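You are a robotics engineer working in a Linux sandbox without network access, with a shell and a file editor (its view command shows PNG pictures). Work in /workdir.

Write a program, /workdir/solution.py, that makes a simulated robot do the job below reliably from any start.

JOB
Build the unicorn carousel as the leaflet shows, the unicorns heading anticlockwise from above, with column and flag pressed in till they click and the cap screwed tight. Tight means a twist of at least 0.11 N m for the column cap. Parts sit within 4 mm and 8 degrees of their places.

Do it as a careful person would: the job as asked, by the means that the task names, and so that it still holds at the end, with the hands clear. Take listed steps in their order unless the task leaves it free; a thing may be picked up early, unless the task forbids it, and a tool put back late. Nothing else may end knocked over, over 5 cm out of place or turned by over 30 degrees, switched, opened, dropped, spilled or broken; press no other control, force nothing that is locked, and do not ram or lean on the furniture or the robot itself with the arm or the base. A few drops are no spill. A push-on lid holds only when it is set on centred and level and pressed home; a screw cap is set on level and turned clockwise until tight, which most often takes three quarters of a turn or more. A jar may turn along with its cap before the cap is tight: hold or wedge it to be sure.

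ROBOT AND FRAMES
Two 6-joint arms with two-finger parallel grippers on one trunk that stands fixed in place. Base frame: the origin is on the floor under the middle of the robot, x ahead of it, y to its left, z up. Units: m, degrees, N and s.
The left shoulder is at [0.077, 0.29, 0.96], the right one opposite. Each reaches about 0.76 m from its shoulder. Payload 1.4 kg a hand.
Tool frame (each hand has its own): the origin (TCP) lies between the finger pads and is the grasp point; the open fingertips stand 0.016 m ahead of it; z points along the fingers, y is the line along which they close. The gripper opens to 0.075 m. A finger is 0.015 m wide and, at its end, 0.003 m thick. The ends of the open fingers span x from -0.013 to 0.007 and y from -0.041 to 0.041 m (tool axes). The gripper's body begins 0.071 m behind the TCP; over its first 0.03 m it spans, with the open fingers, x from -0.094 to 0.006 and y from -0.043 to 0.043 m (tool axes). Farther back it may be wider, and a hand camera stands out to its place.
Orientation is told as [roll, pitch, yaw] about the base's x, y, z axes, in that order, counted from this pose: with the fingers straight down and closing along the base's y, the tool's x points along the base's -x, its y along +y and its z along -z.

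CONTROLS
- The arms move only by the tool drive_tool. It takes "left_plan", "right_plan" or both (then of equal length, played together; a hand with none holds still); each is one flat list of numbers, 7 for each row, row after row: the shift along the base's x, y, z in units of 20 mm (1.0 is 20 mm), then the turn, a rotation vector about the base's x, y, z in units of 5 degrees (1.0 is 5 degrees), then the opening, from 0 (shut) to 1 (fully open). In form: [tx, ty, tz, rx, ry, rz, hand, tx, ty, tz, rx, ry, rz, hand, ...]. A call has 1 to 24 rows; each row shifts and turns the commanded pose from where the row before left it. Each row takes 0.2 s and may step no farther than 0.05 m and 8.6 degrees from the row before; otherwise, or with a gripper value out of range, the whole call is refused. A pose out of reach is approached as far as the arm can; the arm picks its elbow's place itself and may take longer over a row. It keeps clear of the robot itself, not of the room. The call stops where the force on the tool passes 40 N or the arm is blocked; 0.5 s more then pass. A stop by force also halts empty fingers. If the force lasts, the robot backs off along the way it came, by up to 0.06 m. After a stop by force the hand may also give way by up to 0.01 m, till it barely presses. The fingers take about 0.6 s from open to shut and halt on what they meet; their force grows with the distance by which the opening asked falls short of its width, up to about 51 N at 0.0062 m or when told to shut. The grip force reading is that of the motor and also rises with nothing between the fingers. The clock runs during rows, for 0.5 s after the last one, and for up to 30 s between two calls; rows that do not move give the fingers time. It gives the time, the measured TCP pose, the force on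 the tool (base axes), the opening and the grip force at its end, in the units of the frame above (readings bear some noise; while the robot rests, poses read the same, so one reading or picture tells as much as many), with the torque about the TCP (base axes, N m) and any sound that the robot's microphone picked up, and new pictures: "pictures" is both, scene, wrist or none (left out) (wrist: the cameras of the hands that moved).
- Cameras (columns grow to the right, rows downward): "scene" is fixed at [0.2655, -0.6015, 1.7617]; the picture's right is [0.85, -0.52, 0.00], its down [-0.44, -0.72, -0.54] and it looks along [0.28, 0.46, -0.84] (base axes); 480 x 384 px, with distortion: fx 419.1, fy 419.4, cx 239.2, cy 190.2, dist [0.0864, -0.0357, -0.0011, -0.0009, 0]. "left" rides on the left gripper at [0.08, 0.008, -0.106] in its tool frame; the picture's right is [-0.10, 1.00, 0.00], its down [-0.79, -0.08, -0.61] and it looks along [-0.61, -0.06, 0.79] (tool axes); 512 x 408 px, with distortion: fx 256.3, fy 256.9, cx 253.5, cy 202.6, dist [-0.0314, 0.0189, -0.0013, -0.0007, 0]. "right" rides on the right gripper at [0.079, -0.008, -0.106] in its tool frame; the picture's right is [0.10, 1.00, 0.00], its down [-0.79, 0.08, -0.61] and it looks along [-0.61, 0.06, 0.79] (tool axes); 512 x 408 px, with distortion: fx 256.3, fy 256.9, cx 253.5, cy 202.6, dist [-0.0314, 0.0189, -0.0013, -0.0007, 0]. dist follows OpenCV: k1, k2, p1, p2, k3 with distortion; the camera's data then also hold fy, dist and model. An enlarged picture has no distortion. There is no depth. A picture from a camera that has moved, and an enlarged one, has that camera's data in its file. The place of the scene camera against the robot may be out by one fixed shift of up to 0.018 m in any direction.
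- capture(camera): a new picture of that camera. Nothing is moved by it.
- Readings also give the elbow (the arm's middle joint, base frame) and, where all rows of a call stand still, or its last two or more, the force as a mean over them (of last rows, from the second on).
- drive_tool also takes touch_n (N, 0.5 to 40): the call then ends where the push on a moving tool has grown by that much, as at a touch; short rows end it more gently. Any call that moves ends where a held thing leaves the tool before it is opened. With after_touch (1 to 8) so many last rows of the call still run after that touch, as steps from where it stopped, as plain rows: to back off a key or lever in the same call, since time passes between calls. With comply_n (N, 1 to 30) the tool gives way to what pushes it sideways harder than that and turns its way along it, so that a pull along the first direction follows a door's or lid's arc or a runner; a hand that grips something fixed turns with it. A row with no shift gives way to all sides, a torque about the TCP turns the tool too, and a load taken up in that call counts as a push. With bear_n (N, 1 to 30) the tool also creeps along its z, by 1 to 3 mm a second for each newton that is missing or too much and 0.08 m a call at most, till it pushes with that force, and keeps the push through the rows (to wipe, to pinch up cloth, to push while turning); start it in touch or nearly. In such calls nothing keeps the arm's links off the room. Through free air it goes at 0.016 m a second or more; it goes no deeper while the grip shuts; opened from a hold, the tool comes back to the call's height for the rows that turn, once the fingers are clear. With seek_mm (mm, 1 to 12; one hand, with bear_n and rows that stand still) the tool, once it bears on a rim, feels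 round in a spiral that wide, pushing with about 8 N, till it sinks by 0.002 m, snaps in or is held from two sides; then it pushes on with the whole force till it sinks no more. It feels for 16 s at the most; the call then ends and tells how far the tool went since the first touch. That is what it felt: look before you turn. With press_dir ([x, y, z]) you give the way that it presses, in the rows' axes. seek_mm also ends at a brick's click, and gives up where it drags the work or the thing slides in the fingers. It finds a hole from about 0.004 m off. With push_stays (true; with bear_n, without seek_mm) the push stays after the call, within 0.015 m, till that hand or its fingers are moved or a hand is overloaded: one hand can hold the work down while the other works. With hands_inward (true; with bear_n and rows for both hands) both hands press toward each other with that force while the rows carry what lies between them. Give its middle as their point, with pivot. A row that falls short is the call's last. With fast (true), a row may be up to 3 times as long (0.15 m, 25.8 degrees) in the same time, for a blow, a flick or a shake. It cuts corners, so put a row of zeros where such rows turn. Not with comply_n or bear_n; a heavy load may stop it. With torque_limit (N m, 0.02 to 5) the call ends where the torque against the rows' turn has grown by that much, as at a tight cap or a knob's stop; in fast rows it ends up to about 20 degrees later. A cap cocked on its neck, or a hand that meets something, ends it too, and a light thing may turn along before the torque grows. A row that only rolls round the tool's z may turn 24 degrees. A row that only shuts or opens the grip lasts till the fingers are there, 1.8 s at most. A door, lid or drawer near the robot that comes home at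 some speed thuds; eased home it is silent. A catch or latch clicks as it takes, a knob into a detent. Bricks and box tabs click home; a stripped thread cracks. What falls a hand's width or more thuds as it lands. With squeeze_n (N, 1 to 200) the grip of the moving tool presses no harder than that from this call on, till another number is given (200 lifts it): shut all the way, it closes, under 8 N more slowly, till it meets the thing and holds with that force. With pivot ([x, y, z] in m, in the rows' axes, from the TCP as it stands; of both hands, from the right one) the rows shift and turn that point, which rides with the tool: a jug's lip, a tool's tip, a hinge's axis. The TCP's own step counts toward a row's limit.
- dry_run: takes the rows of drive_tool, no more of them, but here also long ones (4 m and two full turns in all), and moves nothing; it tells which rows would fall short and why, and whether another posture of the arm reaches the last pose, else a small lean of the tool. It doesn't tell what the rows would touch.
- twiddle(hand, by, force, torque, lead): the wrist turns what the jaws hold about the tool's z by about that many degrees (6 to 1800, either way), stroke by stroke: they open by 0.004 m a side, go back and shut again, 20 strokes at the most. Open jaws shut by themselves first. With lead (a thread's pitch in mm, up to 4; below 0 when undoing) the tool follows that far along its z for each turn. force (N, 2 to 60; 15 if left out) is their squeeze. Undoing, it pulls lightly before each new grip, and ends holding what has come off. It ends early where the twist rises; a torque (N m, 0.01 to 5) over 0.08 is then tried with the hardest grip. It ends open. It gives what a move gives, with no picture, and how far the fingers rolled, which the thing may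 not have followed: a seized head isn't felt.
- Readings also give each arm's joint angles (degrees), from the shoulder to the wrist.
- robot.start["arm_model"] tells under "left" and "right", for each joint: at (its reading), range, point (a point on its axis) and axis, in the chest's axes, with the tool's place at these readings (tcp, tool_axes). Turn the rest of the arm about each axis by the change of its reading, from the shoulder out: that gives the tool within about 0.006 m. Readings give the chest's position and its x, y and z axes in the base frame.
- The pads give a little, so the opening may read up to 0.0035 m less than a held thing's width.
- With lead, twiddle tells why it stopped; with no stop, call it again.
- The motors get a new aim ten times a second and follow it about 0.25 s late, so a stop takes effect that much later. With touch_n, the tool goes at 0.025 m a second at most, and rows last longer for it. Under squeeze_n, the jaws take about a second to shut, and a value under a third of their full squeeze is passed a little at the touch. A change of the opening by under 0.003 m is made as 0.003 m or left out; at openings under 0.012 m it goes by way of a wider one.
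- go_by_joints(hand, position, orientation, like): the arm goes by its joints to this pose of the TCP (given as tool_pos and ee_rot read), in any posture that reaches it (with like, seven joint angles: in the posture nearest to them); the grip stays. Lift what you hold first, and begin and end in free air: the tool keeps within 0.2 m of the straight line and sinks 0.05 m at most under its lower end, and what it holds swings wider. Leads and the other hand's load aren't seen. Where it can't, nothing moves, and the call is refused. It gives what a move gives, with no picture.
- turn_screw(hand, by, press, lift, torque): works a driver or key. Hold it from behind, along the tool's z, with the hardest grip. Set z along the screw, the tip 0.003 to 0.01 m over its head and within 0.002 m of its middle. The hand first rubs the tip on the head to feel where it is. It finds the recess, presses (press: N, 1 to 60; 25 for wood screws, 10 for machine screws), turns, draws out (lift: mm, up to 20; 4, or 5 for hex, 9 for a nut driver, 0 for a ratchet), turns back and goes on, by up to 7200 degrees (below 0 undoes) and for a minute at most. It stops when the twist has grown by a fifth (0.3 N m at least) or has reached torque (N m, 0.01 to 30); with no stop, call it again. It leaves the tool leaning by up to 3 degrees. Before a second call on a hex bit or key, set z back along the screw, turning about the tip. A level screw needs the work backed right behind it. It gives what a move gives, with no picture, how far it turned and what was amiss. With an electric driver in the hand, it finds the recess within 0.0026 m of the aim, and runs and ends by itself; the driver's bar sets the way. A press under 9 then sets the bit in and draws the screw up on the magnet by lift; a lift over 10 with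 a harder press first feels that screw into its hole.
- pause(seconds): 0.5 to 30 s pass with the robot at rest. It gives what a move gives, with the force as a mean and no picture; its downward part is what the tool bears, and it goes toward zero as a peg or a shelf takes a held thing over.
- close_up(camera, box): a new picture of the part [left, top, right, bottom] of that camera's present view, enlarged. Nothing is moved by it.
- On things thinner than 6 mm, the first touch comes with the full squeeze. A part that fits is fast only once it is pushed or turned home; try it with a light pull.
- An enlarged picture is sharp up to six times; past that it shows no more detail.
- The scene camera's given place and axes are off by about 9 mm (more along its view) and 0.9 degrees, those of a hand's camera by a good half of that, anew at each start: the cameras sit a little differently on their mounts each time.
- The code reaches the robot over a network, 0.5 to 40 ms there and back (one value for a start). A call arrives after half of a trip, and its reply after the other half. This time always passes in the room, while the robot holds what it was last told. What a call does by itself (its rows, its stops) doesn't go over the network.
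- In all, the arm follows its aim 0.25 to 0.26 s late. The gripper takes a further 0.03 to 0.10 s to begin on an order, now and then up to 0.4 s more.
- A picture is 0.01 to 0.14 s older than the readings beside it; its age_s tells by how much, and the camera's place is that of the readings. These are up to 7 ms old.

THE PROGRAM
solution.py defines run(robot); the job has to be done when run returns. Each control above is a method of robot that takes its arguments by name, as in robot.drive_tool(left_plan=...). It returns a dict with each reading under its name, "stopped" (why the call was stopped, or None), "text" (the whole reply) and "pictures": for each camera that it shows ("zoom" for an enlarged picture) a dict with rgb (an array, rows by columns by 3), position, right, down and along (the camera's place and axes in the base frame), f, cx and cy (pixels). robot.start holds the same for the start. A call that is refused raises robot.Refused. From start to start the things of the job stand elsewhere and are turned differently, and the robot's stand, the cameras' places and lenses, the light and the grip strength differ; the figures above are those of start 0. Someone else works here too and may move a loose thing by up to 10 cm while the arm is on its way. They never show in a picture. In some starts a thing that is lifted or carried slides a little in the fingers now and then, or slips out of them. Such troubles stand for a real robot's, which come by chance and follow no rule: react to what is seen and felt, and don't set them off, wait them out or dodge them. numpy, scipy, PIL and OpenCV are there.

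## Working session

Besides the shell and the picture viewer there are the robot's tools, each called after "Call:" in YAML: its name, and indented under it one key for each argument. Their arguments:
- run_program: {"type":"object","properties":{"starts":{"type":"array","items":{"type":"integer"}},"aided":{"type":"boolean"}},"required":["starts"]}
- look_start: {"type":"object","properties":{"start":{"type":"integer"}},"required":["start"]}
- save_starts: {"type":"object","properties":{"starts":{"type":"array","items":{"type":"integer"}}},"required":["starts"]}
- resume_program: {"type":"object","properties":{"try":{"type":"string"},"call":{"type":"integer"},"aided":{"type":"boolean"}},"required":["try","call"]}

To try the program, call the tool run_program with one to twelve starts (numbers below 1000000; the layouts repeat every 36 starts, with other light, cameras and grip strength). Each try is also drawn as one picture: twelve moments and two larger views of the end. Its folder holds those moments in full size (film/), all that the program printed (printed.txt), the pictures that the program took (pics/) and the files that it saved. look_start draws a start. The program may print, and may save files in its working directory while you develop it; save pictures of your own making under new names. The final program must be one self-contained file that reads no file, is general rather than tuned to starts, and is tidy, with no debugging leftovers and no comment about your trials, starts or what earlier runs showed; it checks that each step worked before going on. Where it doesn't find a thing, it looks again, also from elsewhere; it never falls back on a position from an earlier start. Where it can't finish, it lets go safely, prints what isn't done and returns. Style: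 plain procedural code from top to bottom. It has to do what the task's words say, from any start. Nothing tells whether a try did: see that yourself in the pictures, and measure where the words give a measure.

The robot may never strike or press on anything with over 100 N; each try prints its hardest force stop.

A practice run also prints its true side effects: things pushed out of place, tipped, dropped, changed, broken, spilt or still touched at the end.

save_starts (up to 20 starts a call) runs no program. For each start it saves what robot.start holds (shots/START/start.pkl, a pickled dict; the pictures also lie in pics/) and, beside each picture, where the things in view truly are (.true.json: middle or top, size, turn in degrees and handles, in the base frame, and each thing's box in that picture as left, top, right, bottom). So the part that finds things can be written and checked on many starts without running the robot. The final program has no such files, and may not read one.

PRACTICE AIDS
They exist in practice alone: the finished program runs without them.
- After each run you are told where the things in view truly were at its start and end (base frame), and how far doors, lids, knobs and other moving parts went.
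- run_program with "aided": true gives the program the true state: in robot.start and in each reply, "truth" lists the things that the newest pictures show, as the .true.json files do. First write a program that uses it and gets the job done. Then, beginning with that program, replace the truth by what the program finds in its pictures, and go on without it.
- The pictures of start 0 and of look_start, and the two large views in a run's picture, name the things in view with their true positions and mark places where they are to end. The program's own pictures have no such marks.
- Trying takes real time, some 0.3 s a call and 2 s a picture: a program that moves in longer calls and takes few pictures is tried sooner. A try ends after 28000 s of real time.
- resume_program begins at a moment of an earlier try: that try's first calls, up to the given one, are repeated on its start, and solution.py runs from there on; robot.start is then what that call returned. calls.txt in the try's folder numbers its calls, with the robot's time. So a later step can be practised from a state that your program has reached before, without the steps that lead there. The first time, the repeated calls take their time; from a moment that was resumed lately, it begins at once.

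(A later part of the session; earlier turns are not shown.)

```bash
cd /workdir; for s in 18 19 2 4 11 15; do echo == $s; grep -E "MISHAP|shove|TIPPED|rejected|EVENT.*(thud|crack|slip|left the|force)" runs/069_start$s/log.txt | cut -c1-130; done
```

```text
== 18
[164|401] shove right 8.8 [ 0.8  1.2 17.4] [29.9 45.7 -9. ] [-0.28  0.61 -0.74] [21. 15.  0.  0.  0.] [ 30.82  15.78 146.23  13.1 
[301|664] MISHAP the right arm fell short
[480|1012] EVENT right ['heard: thud']
[509|1065] EVENT right ['heard: thud']
[512|1069] shove right 4.6 [ 7.9 23.6 -0.1] [-19.9 -59.3   0. ] [-0.2  -0.62 -0.75] [ 0.  6. 15.  0.  0.] [-18.59  18.9  148.62  1
[701|1438] MISHAP the purple unicorn does not go on
[817|1632] MISHAP the purple unicorn does not go on
[1068|2195] MISHAP the hand is not holding the purple unicorn properly
[1168|2453] EVENT right ['stopped in row 1 (right hand): the held thing left the tool; the commanded pose is now the measured one'
[1168|2453] MISHAP the right arm was stopped
[1220|2585] MISHAP the hand is not holding the purple unicorn properly
[1276|2733] EVENT right ['stopped in row 3 (right hand): the force on the tool passed its limit at 40 N (the readings are from aft
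[1276|2733] MISHAP the right arm was stopped
[1312|2823] EVENT right ['stopped in row 1 (right hand): the held thing left the tool; the commanded pose is now the measured one'
[1312|2823] MISHAP the right arm was stopped
[1337|2884] MISHAP the hand is not holding the purple unicorn properly
[1377|2984] MISHAP the hand is not holding the purple unicorn properly
[1398|3038] MISHAP the hand is not holding the purple unicorn properly
[1458|3202] MISHAP the hand is not holding the purple unicorn properly
== 19
[576|1049] MISHAP the short straw is not where it was
[616|1122] EVENT right ['heard: thud']
[720|1310] EVENT right ['heard: thud']
[1048|1869] MISHAP the cap does not go on
== 2
[502|977] EVENT left ['heard: thud']
[541|1045] EVENT right ['heard: thud']
[650|1225] EVENT right ['heard: thud, thud']
[653|1227] TIPPED share 0.38 colours 0.00 [ 2.57 -1.7  -0.88] 24.69
[653|1227] MISHAP the long straw is not in its place
[660|1247] TIPPED share 0.43 colours 0.00 [  5.24  -9.5  -16.06] 7.8
[675|1297] EVENT right ['heard: thud']
[980|1942] MISHAP the white unicorn cannot be taken
[1058|2152] MISHAP the hand is not holding the fallen unicorn properly
[1076|2200] MISHAP the hand is not holding the fallen unicorn properly
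[1099|2268] MISHAP the hand is not holding the fallen unicorn properly
[1121|2327] MISHAP the hand is not holding the fallen unicorn properly
[1143|2386] MISHAP the hand is not holding the fallen unicorn properly
[1163|2441] MISHAP the hand is not holding the fallen unicorn properly
[1185|2503] MISHAP the hand is not holding the fallen unicorn properly
[1205|2558] MISHAP the hand is not holding the fallen unicorn properly
== 4
[195|491] shove right 13.1 [ 8.1  5.2 12.1] [-66.  -12.3  -9. ] [ 0.8   0.28 -0.53] [12. 12. 12.  0.  0.] [ 14.56  78.11  54.4   -
[213|554] shove right 6.0 [25.  38.3  0.1] [-35.5 -57.4   0. ] [ 0.53  0.51 -0.68] [ 0. 12. 12. 12. 12.] [ 11.98  74.    55.     8
[467|961] MISHAP the column does not go on
[757|1431] EVENT right ['heard: thud']
[957|1831] TIPPED share 0.20 colours 0.80 [-5.14 -4.23 -3.81] 26.33
[957|1831] MISHAP the white unicorn is not in its place
[1038|2004] TIPPED share 0.80 colours 0.49 [ 1.92 -0.31 -3.96] 22.06
[1038|2004] MISHAP the canopy is not in its place
[1043|2021] TIPPED share 0.31 colours 0.53 [  1.91   4.81 -13.93] 24.65
[1124|2234] MISHAP the canopy is not to be found
== 11
[239|517] shove left 6.1 [36.4 60.8 11.9] [-33.  -54.9  -9. ] [ 0.53 -0.11 -0.84] [30. 36. 42. 45. 45.] [ -6.48  59.52  72.85  16.
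[252|560] shove left 3.7 [ 28.3  95.  -16.7] [-16.9 -55.    0. ] [ 0.43 -0.43 -0.79] [ 0. 30. 39. 42. 45.] [-6.03 66.26 60.46 23.9
[490|1010] EVENT left ['heard: thud']
[605|1207] EVENT right ['heard: thud']
[791|1511] MISHAP the white unicorn does not go on
[896|1677] MISHAP the white unicorn does not go on
[1036|1901] MISHAP the white unicorn does not go on
[1066|1978] MISHAP the white unicorn is not to be seen in the hand
[1078|2012] MISHAP the white unicorn is not to be seen in the hand
[1124|2130] MISHAP the white unicorn is not to be seen in the hand
[1149|2196] MISHAP the hand is not holding the fallen unicorn properly
[1171|2255] MISHAP the hand is not holding the fallen unicorn properly
[1191|2306] MISHAP the hand is not holding the fallen unicorn properly
== 15
[506|1021] EVENT left ['heard: thud']
[569|1132] EVENT left ['heard: thud']
[572|1135] TIPPED share 0.39 colours 0.00 [  3.42  -1.75 -10.92] 11.71
[572|1135] MISHAP the short straw is not in its place
[682|1310] MISHAP the white unicorn does not go on
[808|1480] MISHAP the white unicorn does not go on
[1004|1831] MISHAP the purple unicorn does not go on
```

```bash
cd /workdir && ./lg 069_start11 'axle|gap|settled' 150 700 795 | cut -c1-140
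```

```text
[700|1399]   spin found 3 [386. 369. 346. 112.]
[700|1399] look white unicorn [0.69 0.49] [121  94] [-0.2  1.3 -0. ][0.74 0.21 0.28]
[700|1399]   poles 0.83[-0.  -0.1] 0.87[-0.8 -0.3] 0.71[-0.6 -1.1] 0.89[0.5 1. ]
[700|1399] engage [ 1.15  0.21 -0.31] aimed [-0.5 -0.1] landed [-1.   0.7]
[701|1402] plunge -1.4 [ 0.    0.18 -0.01 -0.    0.19  0.  ] [-5.4   2.1   1.    0.04  0.04  0.01]
[703|1402] look white unicorn [0.73 0.51] [114  88] [-0.   0.4 -0.1][ 0.35  0.04 -0.08]
[703|1402]   poles 0.83[-0.1  0.6] 0.86[-2.  -0.7] 0.87[-0.8 -0.4] 0.87[0.5 0.8]
[703|1402] engage [ 1.73  0.09 -0.46] aimed [-0.5 -0.1] landed [-1.3  1.2]
[706|1404] look white unicorn [0.72 0.51] [113 103] [ 0.  -0.4  0.2][-0.5   0.01  0.08]
[706|1404]   poles 0.85[-0.2  0.2] 0.86[0.1 0.1] 0.75[-0.4 -0.9] 0.89[0.2 1.1]
[706|1404] aim 0 [ 1.3 -0.7 -3.7][-1.14 -0.71  0.22]
[709|1407]   spin found 2 [381. 378. 345. 171.]
[709|1407] look white unicorn [0.68 0.48] [114 101] [-0.   0.1 -0.1][ 0.18 -0.02  0.06]
[709|1407]   poles 0.82[-0.1  0.2] 0.87[ 0.1 -0.2] 0.87[ 0.  -0.4] 0.88[0.2 0.8]
[709|1407] aim 1 [ 0.5 -0.3 -0.3][-1.03 -0.7  -0.08]
[710|1410] plunge -1.2 [ 0.    0.18  0.63 -0.7  -0.   -0.11] [-2.4   0.5   2.7   0.01  0.05 -0.05]
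[712|1410] look white unicorn [0.7  0.47] [114  88] [-0.1 -0.3  0.3][-0.46 -0.13 -0.62]
[712|1410]   poles 0.83[-0.1  0.9] 0.81[-1.7  0.1] 0.87[-0.8 -0.3] 0.86[0.2 0.8]
[712|1410] engage [-1.2   0.69 -0.  ] aimed [-0.1 -0.8] landed [ 0.3 -1.3]
[713|1414] plunge -0.7 [ 0.    0.12  0.   -0.12  0.03  0.  ] [-2.7   1.3   1.7   0.05  0.05  0.07]
[715|1414] look white unicorn [0.72 0.35] [112  84] [ 0.2 -0.5  0.4][-0.83 -0.21  0.22]
[715|1414]   poles 0.81[-0.   0.8] 0.82[-2.4 -0.3] 0.88[-0.7 -0.2] 0.88[0.2 0.8]
[715|1414] engage [-1.35  0.58  0.37] aimed [-0.1 -0.8] landed [ 0.5 -1.4]
[718|1416]   spin found 2 [372. 365. 343. 142.]
[718|1416] look white unicorn [0.73 0.5 ] [111 101] [ 0.3 -1.5 -0. ][-0.72 -0.04  0.2 ]
[718|1416]   poles 0.82[-0.1 -0.1] 0.86[ 0.  -0.1] 0.75[-0.5 -1. ] 0.85[0.3 0.7]
[718|1416] aim 0 [-0.9  2.8 -2.8][ 0.93 -0.53  0.04]
[724|1426]   spin found 2 [386. 382. 355. 146.]
[724|1426] look white unicorn [0.71 0.47] [119 100] [ 0.1 -0.2  0.3][-0.25 -0.06 -0.03]
[724|1426]   poles 0.84[-0.  -0.1] 0.82[ 0.  -0.3] 0.76[-0.8 -1.2] 0.89[0.2 0.8]
[724|1426] aim 1 [ 0.1 -0.2 -0.8][0.33 0.26 1.38]
[725|1428] plunge -1.0 [ 0.    0.57  0.01 -0.   -0.    0.  ] [-4.2   1.5   0.7   0.06  0.05  0.06]
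[727|1428]   spin found -3 [361. 357. 338. 179.]
[727|1428] look white unicorn [0.75 0.51] [120  83] [-0.3  2.  -0.4][1.33 0.02 0.01]
[727|1428]   poles 0.80[-0.1  1. ] 0.82[-2.3  0.1] 0.87[-0.7 -0.1] 0.89[0.2 0.7]
[727|1428] engage [ 1.57 -0.1   0.24] aimed [-0.5  0.2] landed [-1.   1.2]
[728|1432] plunge -0.6 [ 0.    0.11  0.   -0.03 -0.    0.  ] [-3.4   1.6   2.4   0.06  0.04 -0.01]
[730|1432] look white unicorn [0.68 0.5 ] [121  80] [-0.2 -1.2 -0.4][-0.12 -0.03 -0.91]
[730|1432]   poles 0.70[-0.   1.2] 0.80[-2.7 -0.3] 0.68[-0.8  0.7] 0.74[ 0.5 -0.6]
[730|1432] engage [1.57 0.56 1.12] aimed [-0.5  0.2] landed [-1.5  0.8]
[733|1435]   spin found 3 [374. 365. 348. 123.]
[733|1435] look white unicorn [0.66 0.43] [119 101] [ 0.4  0.  -0.2][0.2  0.22 0.94]
[733|1435]   poles 0.84[-0.   0.1] 0.86[ 0.  -0.2] 0.85[-0.2 -0.2] 0.88[0.6 0.9]
[733|1435] aim 0 [-1.  -0.8 -2.3][-1.19 -0.49  1.36]
[737|1440]   spin found 3 [373. 370. 336. 136.]
[737|1440] look white unicorn [0.73 0.53] [121 103] [ 0.   0.6 -0.2][-1.27 -0.41  0.21]
[737|1440]   poles 0.82[0.  0.1] 0.86[ 0.1 -0.3] 0.84[-0.1 -0.1] 0.91[0.2 0.7]
[737|1440] aim 1 [-0.1 -0.7  1.6][ 0.17 -0.56  1.54]
[738|1443] plunge -1.5 [ 0.    0.33  0.   -0.01 -0.    0.01] [-4.8   0.7   1.    0.03  0.07  0.06]
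[740|1443]   spin found 2 [381. 368. 348. 148.]
[740|1443] look white unicorn [0.72 0.48] [127  97] [-0.  -0.3  0.3][-0.49 -0.27 -0.26]
[740|1443]   poles 0.83[-0.  0.] 0.83[-0.3 -0.2] 0.84[-0.1 -0.1] 0.86[0.2 0.7]
[740|1443] engage [-0.21 -0.42 -1.03] aimed [0.4 0.4] landed [0.4 0.1]
[741|1446] plunge -1.6 [ 0.    0.08 -0.01 -0.   -0.    0.13] [-4.4   2.5   0.8   0.02  0.07  0.07]
[743|1446]   spin found 3 [385. 377. 351. 141.]
[743|1446] look white unicorn [0.72 0.45] [126  98] [-0.1 -0.3  0.1][-0.34 -0.07 -0.29]
[743|1446]   poles 0.84[0.  0.1] 0.86[-0.2 -0.2] 0.83[-0.1 -0.2] 0.89[0.1 0.6]
[743|1446] engage [-0.5  -0.14 -0.79] aimed [0.4 0.4] landed [ 0.5 -0.3]
[746|1449]   spin found 2 [392. 377. 353. 160.]
[746|1449] look white unicorn [0.71 0.51] [127 104] [-0.1  0.2 -0. ][0.14 0.23 0.19]
[746|1449]   poles 0.84[-0.   0.1] 0.80[-0.  -0.4] 0.87[-0.  -0.2] 0.87[0.  0.6]
[746|1449] aim 0 [ 1.3 -0.9 -2.3][ 0.58 -1.09  2.03]
[753|1461]   spin found -2 [375. 362. 339. 181.]
[753|1461] look white unicorn [0.69 0.47] [127 104] [0.  0.1 0. ][ 0.    0.07 -0.13]
[753|1461]   poles 0.85[-0.   0.2] 0.84[ 0.  -0.4] 0.86[-0.1 -0.1] 0.90[0.  0.6]
[753|1461] aim 1 [-0.2  0.1  0.2][ 0.64 -0.34  4.24]
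[760|1473]   spin found 2 [377. 373. 341. 148.]
[760|1473] look white unicorn [0.66 0.47] [127 104] [-0.2 -0.1 -0. ][ 0.06  0.09 -0.27]
[760|1473]   poles 0.85[-0.1  0.1] 0.86[ 0.  -0.2] 0.83[-0.1 -0.2] 0.89[0.  0.6]
[760|1473] aim 2 [-0.1  0.3  0. ][ 0.67 -0.49  4.33]
[761|1476] plunge -1.4 [ 0.04  0.52 -0.   -0.01 -0.    0.  ] [-4.1   0.7   0.6   0.02 -0.04  0.01]
[763|1476] look white unicorn [0.66 0.45] [127  94] [ 0.1 -0.1  0. ][-0.12 -0.14  0.19]
[763|1476]   poles 0.83[-0.1  0.5] 0.87[-1.  -0.3] 0.84[-0.2 -0.2] 0.88[0.  0.5]
[763|1476] engage [-0.29 -0.4  -0.9 ] aimed [0.4 0. ] landed [0.5 0.1]
[764|1479] plunge -2.6 [ 0.    0.26 -0.04 -0.    0.01  0.  ] [-5.8   1.9   0.5   0.05 -0.03 -0.03]
[766|1479]   spin found 3 [362. 354. 343. 147.]
[766|1479] look white unicorn [0.7  0.52] [127  79] [-0.1  0.2 -0.2][ 0.29  0.17 -0.04]
[766|1479]   poles 0.82[-0.1  0.6] 0.80[-3.7 -0.5] 0.86[-0.8 -0.3] 0.91[0.  0.1]
[766|1479] engage [-0.24 -0.37 -1.11] aimed [0.4 0. ] landed [0.4 0. ]
[767|1483] lower 0.0 5.4 [ 3.7 -0.   5.3][-0.5  -0.79  0.22] [-1.4   0.3   3.7   0.04  0.05 -0.05]
[769|1483] look white unicorn [0.66 0.36] [119  80] [0.4 0.  0.1][-0.16 -0.31  0.6 ]
[769|1483]   poles 0.81[-0.1  0.8] 0.77[-2.8 -0.7] 0.86[-0.8 -0.1] 0.88[ 0.1 -0.1]
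[769|1483] engage [-0.69 -0.95 -1.06]
[772|1486]   spin found 2 [370. 366. 350. 146.]
[772|1486] look white unicorn [0.74 0.45] [116 110] [ 0.2 -1.   0.3][-0.85 -0.17  0.14]
[772|1486]   poles 0.84[-0.2  0.2] 0.87[-0.1 -0.1] 0.85[-0.  -0.2] 0.86[0.1 0.4]
[772|1486] aim 0 [-3.1  0.2 -2.9][ 2.16 -2.75 -0.98]
[779|1498]   spin found -2 [389. 373. 350. 193.]
[779|1498] look white unicorn [0.68 0.43] [127 105] [-0.3  0.7 -0. ][ 0.46  0.14 -0.4 ]
[779|1498]   poles 0.85[-0.1  0.2] 0.84[-0.  -0.3] 0.85[-0.1 -0.2] 0.86[0.1 0.2]
[779|1498] aim 1 [ 0.  -0.3 -0.3][-0.5  -1.15  3.66]
[780|1501] plunge -0.6 [ 0.    0.46  0.   -0.01 -0.    0.03] [-3.1   0.7  -0.3   0.04  0.04  0.02]
[782|1501]   spin found -2 [383. 369. 342. 188.]
[782|1501] look white unicorn [0.62 0.47] [128  97] [ 0.   0.3 -0.3][0.49 0.05 0.16]
[782|1501]   poles 0.83[-0.1  0.2] 0.84[-0.1 -0.1] 0.86[-0.1 -0.1] 0.90[0.1 0.2]
[782|1501] engage [ 0.21 -0.16 -1.06] aimed [-0.2  0.4] landed [-0.   0.3]
[783|1504] plunge -2.2 [ 0.    0.15  0.   -0.   -0.    0.09] [-6.6   1.8   0.4   0.04  0.02  0.07]
[785|1504]   spin found -2 [359. 349. 336. 190.]
[785|1504] look white unicorn [0.66 0.51] [127  89] [ 0.   0.2 -0.3][0.38 0.06 0.2 ]
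[785|1504]   poles 0.82[-0.2  0.3] 0.80[-1.7 -0. ] 0.83[-0.6 -0.2] 0.80[-0.5  0.8]
[785|1504] engage [ 0.18 -0.54 -1.43] aimed [-0.2  0.4] landed [0.2 0.5]
[786|1508] lower 0.0 3.6 [ 5.1 -2.6  3.6][-1.01 -1.08 -0.25] [ 5.7  -2.5   2.8   0.06  0.   -0.04]
[788|1508] look white unicorn [0.68 0.45] [117  84] [ 0.3 -1.8  0.2][-1.13 -0.23 -0.29]
[788|1508]   poles 0.81[-0.1  2.2] 0.78[-3.5 -2.4] 0.84[-3.   0.2] 0.87[-0.  -0.6]
[788|1508] engage [-1.56 -0.26 -1.14]
[791|1511]   spin found 3 [342. 341. 327. 146.]
[791|1511] look white unicorn [0.67 0.45] [118 112] [-0.1  1.5 -0.1][1.02 0.16 0.24]
[791|1511]   poles 0.83[-0.6 -0.3] 0.84[0. 0.] 0.70[-1.5 -2.1] 0.82[-0.   0.3]
[791|1511] MISHAP the white unicorn does not go on
```

```bash
cd /workdir && ls && wc -l src/* && ./lg 069_start11 '^$' 220 700 795 | head -120
```

```text
build.py
dev
lg
mont.py
pics
py
runs
shots
solution.py
src
start0
   118 src/10_poses.py
   116 src/20_arm.py
   184 src/30_motion.py
   109 src/40_shapes.py
   170 src/45_parts.py
   168 src/50_room.py
   305 src/60_vision.py
   164 src/65_views.py
   384 src/70_search.py
   296 src/75_plans.py
   566 src/80_handling.py
   250 src/85_turning.py
   105 src/87_headings.py
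   296 src/90_steps.py
    47 src/99_run.py
  3278 total
[700|1399]   axle 0.82 0.77 [294 334] base [0.1 0.1 1.2][-0.01  0.04 -0.  ] cam [ 0.2 -0.7 -1.2][ 0.2  -0.12 -0.01] deck [0.09 0.63]
[700|1399]   spin found 3 [386. 369. 346. 112.]
[700|1399] look white unicorn [0.69 0.49] [121  94] [-0.2  1.3 -0. ][0.74 0.21 0.28]
[700|1399]   poles 0.83[-0.  -0.1] 0.87[-0.8 -0.3] 0.71[-0.6 -1.1] 0.89[0.5 1. ]
[700|1399] engage [ 1.15  0.21 -0.31] aimed [-0.5 -0.1] landed [-1.   0.7]
[701|1402] plunge -1.4 [ 0.    0.18 -0.01 -0.    0.19  0.  ] [-5.4   2.1   1.    0.04  0.04  0.01]
[703|1402]   axle 0.84 0.73 [293 321] base [-0.2  0.1  0.9][-0.02  0.09  0.  ] cam [ 1.2 -0.7 -0.1][ 0.19  0.31 -0.21] deck [0.04 1.63]
[703|1402] look white unicorn [0.73 0.51] [114  88] [-0.   0.4 -0.1][ 0.35  0.04 -0.08]
[703|1402]   poles 0.83[-0.1  0.6] 0.86[-2.  -0.7] 0.87[-0.8 -0.4] 0.87[0.5 0.8]
[703|1402] engage [ 1.73  0.09 -0.46] aimed [-0.5 -0.1] landed [-1.3  1.2]
[706|1404]   axle 0.80 0.76 [260 315] base [-0.   0.2  1.2][ 0.01  0.01 -0.  ] cam [ 0.2 -0.4 -1.2][ 0.19 -0.12 -0.03] deck [0.28 0.12]
[706|1404] look white unicorn [0.72 0.51] [113 103] [ 0.  -0.4  0.2][-0.5   0.01  0.08]
[706|1404]   poles 0.85[-0.2  0.2] 0.86[0.1 0.1] 0.75[-0.4 -0.9] 0.89[0.2 1.1]
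[706|1404] aim 0 [ 1.3 -0.7 -3.7][-1.14 -0.71  0.22]
[707|1407]   settled [ 0.3  0.1 -0.3][-0.85 -0.57 -0.28]
[709|1407]   axle 0.77 0.76 [269 320] base [0.2 0.  1. ][ 0.01  0.01 -0.  ] cam [ 0.2 -0.5 -1.4][ 0.24 -0.12 -0.07] deck [0.25 0.04]
[709|1407]   spin found 2 [381. 378. 345. 171.]
[709|1407] look white unicorn [0.68 0.48] [114 101] [-0.   0.1 -0.1][ 0.18 -0.02  0.06]
[709|1407]   poles 0.82[-0.1  0.2] 0.87[ 0.1 -0.2] 0.87[ 0.  -0.4] 0.88[0.2 0.8]
[709|1407] aim 1 [ 0.5 -0.3 -0.3][-1.03 -0.7  -0.08]
[710|1410] plunge -1.2 [ 0.    0.18  0.63 -0.7  -0.   -0.11] [-2.4   0.5   2.7   0.01  0.05 -0.05]
[712|1410]   axle 0.84 0.72 [286 321] base [ 0.1 -0.2  1.4][-0.01  0.11  0.  ] cam [ 1.2 -0.7  0.2][ 0.19  0.25 -0.21] deck [-0.04  1.69]
[712|1410] look white unicorn [0.7  0.47] [114  88] [-0.1 -0.3  0.3][-0.46 -0.13 -0.62]
[712|1410]   poles 0.83[-0.1  0.9] 0.81[-1.7  0.1] 0.87[-0.8 -0.3] 0.86[0.2 0.8]
[712|1410] engage [-1.2   0.69 -0.  ] aimed [-0.1 -0.8] landed [ 0.3 -1.3]
[713|1414] plunge -0.7 [ 0.    0.12  0.   -0.12  0.03  0.  ] [-2.7   1.3   1.7   0.05  0.05  0.07]
[715|1414]   axle 0.85 0.72 [292 318] base [-0.3  0.1  1.7][-0.04  0.14 -0.  ] cam [ 0.8 -0.4 -0.3][ 0.21  0.19 -0.17] deck [-0.17  2.59]
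[715|1414] look white unicorn [0.72 0.35] [112  84] [ 0.2 -0.5  0.4][-0.83 -0.21  0.22]
[715|1414]   poles 0.81[-0.   0.8] 0.82[-2.4 -0.3] 0.88[-0.7 -0.2] 0.88[0.2 0.8]
[715|1414] engage [-1.35  0.58  0.37] aimed [-0.1 -0.8] landed [ 0.5 -1.4]
[718|1416]   axle 0.77 0.75 [264 314] base [ 0.  -0.2  1.1][ 0.02  0.01 -0.  ] cam [ 0.  -0.6 -1.1][ 0.2  -0.12 -0.02] deck [0.24 0.07]
[718|1416]   spin found 2 [372. 365. 343. 142.]
[718|1416] look white unicorn [0.73 0.5 ] [111 101] [ 0.3 -1.5 -0. ][-0.72 -0.04  0.2 ]
[718|1416]   poles 0.82[-0.1 -0.1] 0.86[ 0.  -0.1] 0.75[-0.5 -1. ] 0.85[0.3 0.7]
[718|1416] aim 0 [-0.9  2.8 -2.8][ 0.93 -0.53  0.04]
[722|1426]   settled [ 0.1 -0.  -0.9][0.2  0.22 1.38]
[724|1426]   axle 0.77 0.79 [292 318] base [ 0.1 -0.2  1.5][ 0.01  0.01 -0.  ] cam [ 0.4  0.1 -0.7][ 0.16 -0.16 -0.03] deck [0.07 0.03]
[724|1426]   spin found 2 [386. 382. 355. 146.]
[724|1426] look white unicorn [0.71 0.47] [119 100] [ 0.1 -0.2  0.3][-0.25 -0.06 -0.03]
[724|1426]   poles 0.84[-0.  -0.1] 0.82[ 0.  -0.3] 0.76[-0.8 -1.2] 0.89[0.2 0.8]
[724|1426] aim 1 [ 0.1 -0.2 -0.8][0.33 0.26 1.38]
[725|1428] plunge -1.0 [ 0.    0.57  0.01 -0.   -0.    0.  ] [-4.2   1.5   0.7   0.06  0.05  0.06]
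[727|1428]   axle 0.88 0.71 [304 320] base [-0.2 -0.1  1.7][-0.02  0.13  0.  ] cam [ 0.5 -0.5 -0.3][ 0.23  0.06 -0.12] deck [-0.09  2.18]
[727|1428]   spin found -3 [361. 357. 338. 179.]
[727|1428] look white unicorn [0.75 0.51] [120  83] [-0.3  2.  -0.4][1.33 0.02 0.01]
[727|1428]   poles 0.80[-0.1  1. ] 0.82[-2.3  0.1] 0.87[-0.7 -0.1] 0.89[0.2 0.7]
[727|1428] engage [ 1.57 -0.1   0.24] aimed [-0.5  0.2] landed [-1.   1.2]
[728|1432] plunge -0.6 [ 0.    0.11  0.   -0.03 -0.    0.  ] [-3.4   1.6   2.4   0.06  0.04 -0.01]
[730|1432]   axle 0.54 0.52 [302 318] base [-0.3 -1.   1.4][-0.04  0.2   0.  ] cam [-0.3 -1.3  0.6][ 0.11  0.1  -0.13] deck [-0.87  3.58]
[730|1432]   axle 0.49 0.52 [303 317] base [-0.1 -1.   1.2][-0.03  0.18  0.  ] cam [-0.9 -1.4  0.3][ 0.05 -0.05 -0.04] deck [-0.74  3.18]
[730|1432]   axle 0.47 0.53 [298 326] base [-0.1 -1.2  1. ][-0.06  0.16 -0.  ] cam [-1.5 -0.9 -0.9][-0.11 -0.29  0.11] deck [-0.8   2.77]
[730|1432]   axle 0.52 0.62 [292 311] base [ 0.6 -0.5 -1.7][0.02 0.16 0.  ] cam [ 0.4 -1.5  0.2][ 0.07  0.33 -0.21] deck [0.27 2.09]
[730|1432]   axle 0.49 0.46 [291 350] base [ 0.2 -1.3  0.6][-0.05  0.12 -0.  ] cam [-0.7 -0.7 -0.7][-0.16 -0.08  0.06] deck [-0.69  2.08]
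[730|1432] look white unicorn [0.68 0.5 ] [121  80] [-0.2 -1.2 -0.4][-0.12 -0.03 -0.91]
[730|1432]   poles 0.70[-0.   1.2] 0.80[-2.7 -0.3] 0.68[-0.8  0.7] 0.74[ 0.5 -0.6]
[730|1432] engage [1.57 0.56 1.12] aimed [-0.5  0.2] landed [-1.5  0.8]
[733|1435]   axle 0.76 0.78 [291 319] base [-0.1  0.   1.6][ 0.01  0.   -0.  ] cam [-0.1 -0.4 -0.7][ 0.2  -0.14  0.02] deck [0.24 0.08]
[733|1435]   spin found 3 [374. 365. 348. 123.]
[733|1435] look white unicorn [0.66 0.43] [119 101] [ 0.4  0.  -0.2][0.2  0.22 0.94]
[733|1435]   poles 0.84[-0.   0.1] 0.86[ 0.  -0.2] 0.85[-0.2 -0.2] 0.88[0.6 0.9]
[733|1435] aim 0 [-1.  -0.8 -2.3][-1.19 -0.49  1.36]
[735|1440]   settled [-0.2  0.4  0.8][-0.95 -0.9   1.81]
[737|1440]   axle 0.77 0.78 [287 322] base [-0.1 -0.   1.4][ 0.01  0.   -0.  ] cam [-0.3 -0.5 -0.8][ 0.2  -0.14  0.03] deck [0.22 0.12]
[737|1440]   spin found 3 [373. 370. 336. 136.]
[737|1440] look white unicorn [0.73 0.53] [121 103] [ 0.   0.6 -0.2][-1.27 -0.41  0.21]
[737|1440]   poles 0.82[0.  0.1] 0.86[ 0.1 -0.3] 0.84[-0.1 -0.1] 0.91[0.2 0.7]
[737|1440] aim 1 [-0.1 -0.7  1.6][ 0.17 -0.56  1.54]
[738|1443] plunge -1.5 [ 0.    0.33  0.   -0.01 -0.    0.01] [-4.8   0.7   1.    0.03  0.07  0.06]
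[740|1443]   axle 0.76 0.79 [295 321] base [ 0.  -0.1  1.2][ 0.01  0.02 -0.  ] cam [-0.3 -0.6 -1. ][ 0.2  -0.13  0.02] deck [0.15 0.3 ]
[740|1443]   spin found 2 [381. 368. 348. 148.]
[740|1443] look white unicorn [0.72 0.48] [127  97] [-0.  -0.3  0.3][-0.49 -0.27 -0.26]
[740|1443]   poles 0.83[-0.  0.] 0.83[-0.3 -0.2] 0.84[-0.1 -0.1] 0.86[0.2 0.7]
[740|1443] engage [-0.21 -0.42 -1.03] aimed [0.4 0.4] landed [0.4 0.1]
[741|1446] plunge -1.6 [ 0.    0.08 -0.01 -0.   -0.    0.13] [-4.4   2.5   0.8   0.02  0.07  0.07]
[743|1446]   axle 0.78 0.79 [296 320] base [-0.2  0.1  0.8][ 0.    0.02 -0.  ] cam [-0.4 -0.6 -1.4][ 0.22 -0.08  0.03] deck [0.18 0.49]
[743|1446]   spin found 3 [385. 377. 351. 141.]
[743|1446] look white unicorn [0.72 0.45] [126  98] [-0.1 -0.3  0.1][-0.34 -0.07 -0.29]
[743|1446]   poles 0.84[0.  0.1] 0.86[-0.2 -0.2] 0.83[-0.1 -0.2] 0.89[0.1 0.6]
[743|1446] engage [-0.5  -0.14 -0.79] aimed [0.4 0.4] landed [ 0.5 -0.3]
[746|1449]   axle 0.79 0.77 [286 314] base [ 0.1 -0.1  1.2][ 0.02  0.01 -0.  ] cam [-0.2 -0.5 -1.1][ 0.2  -0.07  0.03] deck [0.22 0.11]
[746|1449]   spin found 2 [392. 377. 353. 160.]
[746|1449] look white unicorn [0.71 0.51] [127 104] [-0.1  0.2 -0. ][0.14 0.23 0.19]
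[746|1449]   poles 0.84[-0.   0.1] 0.80[-0.  -0.4] 0.87[-0.  -0.2] 0.87[0.  0.6]
[746|1449] aim 0 [ 1.3 -0.9 -2.3][ 0.58 -1.09  2.03]
[751|1461]   settled [-0.1  0.1  0. ][ 0.63 -0.26  4.31]
[753|1461]   axle 0.76 0.79 [288 316] base [-0.   0.2  1.4][-0.    0.01  0.  ] cam [-0.1  0.3 -0.9][ 0.14 -0.03  0.05] deck [0.14 0.12]
[753|1461]   spin found -2 [375. 362. 339. 181.]
[753|1461] look white unicorn [0.69 0.47] [127 104] [0.  0.1 0. ][ 0.    0.07 -0.13]
[753|1461]   poles 0.85[-0.   0.2] 0.84[ 0.  -0.4] 0.86[-0.1 -0.1] 0.90[0.  0.6]
[753|1461] aim 1 [-0.2  0.1  0.2][ 0.64 -0.34  4.24]
[758|1473]   settled [-0.1  0.1  0.1][ 0.67 -0.44  4.08]
[760|1473]   axle 0.76 0.80 [287 316] base [-0.2 -0.1  1.3][ 0.02  0.   -0.  ] cam [-0.3 -0.4 -0.6][ 0.21 -0.06  0.04] deck [0.22 0.14]
[760|1473]   spin found 2 [377. 373. 341. 148.]
[760|1473] look white unicorn [0.66 0.47] [127 104] [-0.2 -0.1 -0. ][ 0.06  0.09 -0.27]
[760|1473]   poles 0.85[-0.1  0.1] 0.86[ 0.  -0.2] 0.83[-0.1 -0.2] 0.89[0.  0.6]
[760|1473] aim 2 [-0.1  0.3  0. ][ 0.67 -0.49  4.33]
[761|1476] plunge -1.4 [ 0.04  0.52 -0.   -0.01 -0.    0.  ] [-4.1   0.7   0.6   0.02 -0.04  0.01]
[763|1476]   axle 0.83 0.72 [295 317] base [ 0.2 -0.2  1. ][ 0.01  0.07 -0.  ] cam [ 0.6 -0.4  0.3][ 0.18  0.28 -0.11] deck [0.11 0.93]
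[763|1476] look white unicorn [0.66 0.45] [127  94] [ 0.1 -0.1  0. ][-0.12 -0.14  0.19]
[763|1476]   poles 0.83[-0.1  0.5] 0.87[-1.  -0.3] 0.84[-0.2 -0.2] 0.88[0.  0.5]
[763|1476] engage [-0.29 -0.4  -0.9 ] aimed [0.4 0. ] landed [0.5 0.1]
[764|1479] plunge -2.6 [ 0.    0.26 -0.04 -0.    0.01  0.  ] [-5.8   1.9   0.5   0.05 -0.03 -0.03]
[766|1479]   axle 0.62 0.53 [302 320] base [-0.2 -0.7  1. ][-0.04  0.19 -0.  ] cam [ 0.2 -1.4  0.7][ 0.25  0.45 -0.23] deck [-0.82  3.37]
[766|1479]   axle 0.54 0.55 [304 316] base [-0.  -0.7  0.8][-0.03  0.17  0.  ] cam [-1.4 -0.9 -0.3][-0.   -0.04  0.07] deck [-0.67  2.82]
[766|1479]   axle 0.56 0.52 [301 331] base [-0.1 -1.4  0.3][-0.08  0.17 -0.  ] cam [-0.8 -1.5  0.1][ 0.04  0.2  -0.04] deck [-1.09  3.01]
[766|1479]   axle 0.54 0.52 [298 338] base [-0.1 -0.4  1.3][-0.05  0.19 -0.  ] cam [ 0.5 -1.  -0.1][ 0.24  0.35 -0.15] deck [-0.69  3.26]
[766|1479]   axle 0.86 0.69 [303 337] base [-0.1  0.2  1.9][-0.05  0.21 -0.  ] cam [ 0.6 -0.5  0.3][ 0.22  0.31 -0.1 ] deck [-0.33  3.43]
[766|1479]   spin found 3 [362. 354. 343. 147.]
[766|1479] look white unicorn [0.7  0.52] [127  79] [-0.1  0.2 -0.2][ 0.29  0.17 -0.04]
[766|1479]   poles 0.82[-0.1  0.6] 0.80[-3.7 -0.5] 0.86[-0.8 -0.3] 0.91[0.  0.1]
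[766|1479] engage [-0.24 -0.37 -1.11] aimed [0.4 0. ] landed [0.4 0. ]
[767|1483] lower 0.0 5.4 [ 3.7 -0.   5.3][-0.5  -0.79  0.22] [-1.4   0.3   3.7   0.04  0.05 -0.05]
[769|1483]   axle 0.51 0.50 [294 319] base [ 0.2 -0.4  1.3][-0.05  0.22  0.  ] cam [-0.1 -1.   0.6][ 0.27  0.25 -0.12] deck [-0.65  3.48]
[769|1483]   axle 0.48 0.48 [283 318] base [ 0.4 -0.8  0.5][-0.03  0.17 -0.  ] cam [-1.5 -0.5 -0.6][-0.06 -0.14  0.14] deck [-0.79  2.57]
[769|1483]   axle 0.47 0.45 [291 352] base [ 0.6 -1.   0.2][-0.05  0.13  0.  ] cam [-1.1 -0.6  0. ][-0.1   0.02  0.1 ] deck [-0.74  2.02]
[769|1483]   axle 0.38 0.42 [283 308] base [ 1.  -0.7 -1.4][ 0.18  0.04 -0.  ] cam [-0.7 -1.   2.7][-0.06 -0.01 -0.  ] deck [ 2.27 -0.47]
[769|1483]   axle 0.82 0.76 [299 319] base [0.2 0.  1.8][-0.05  0.22  0.  ] cam [-0.3 -0.2 -1.9][ 0.3  -0.1  -0.01] deck [-0.34  3.63]
[769|1483] look white unicorn [0.66 0.36] [119  80] [0.4 0.  0.1][-0.16 -0.31  0.6 ]
[769|1483]   poles 0.81[-0.1  0.8] 0.77[-2.8 -0.7] 0.86[-0.8 -0.1] 0.88[ 0.1 -0.1]
[769|1483] engage [-0.69 -0.95 -1.06]
```

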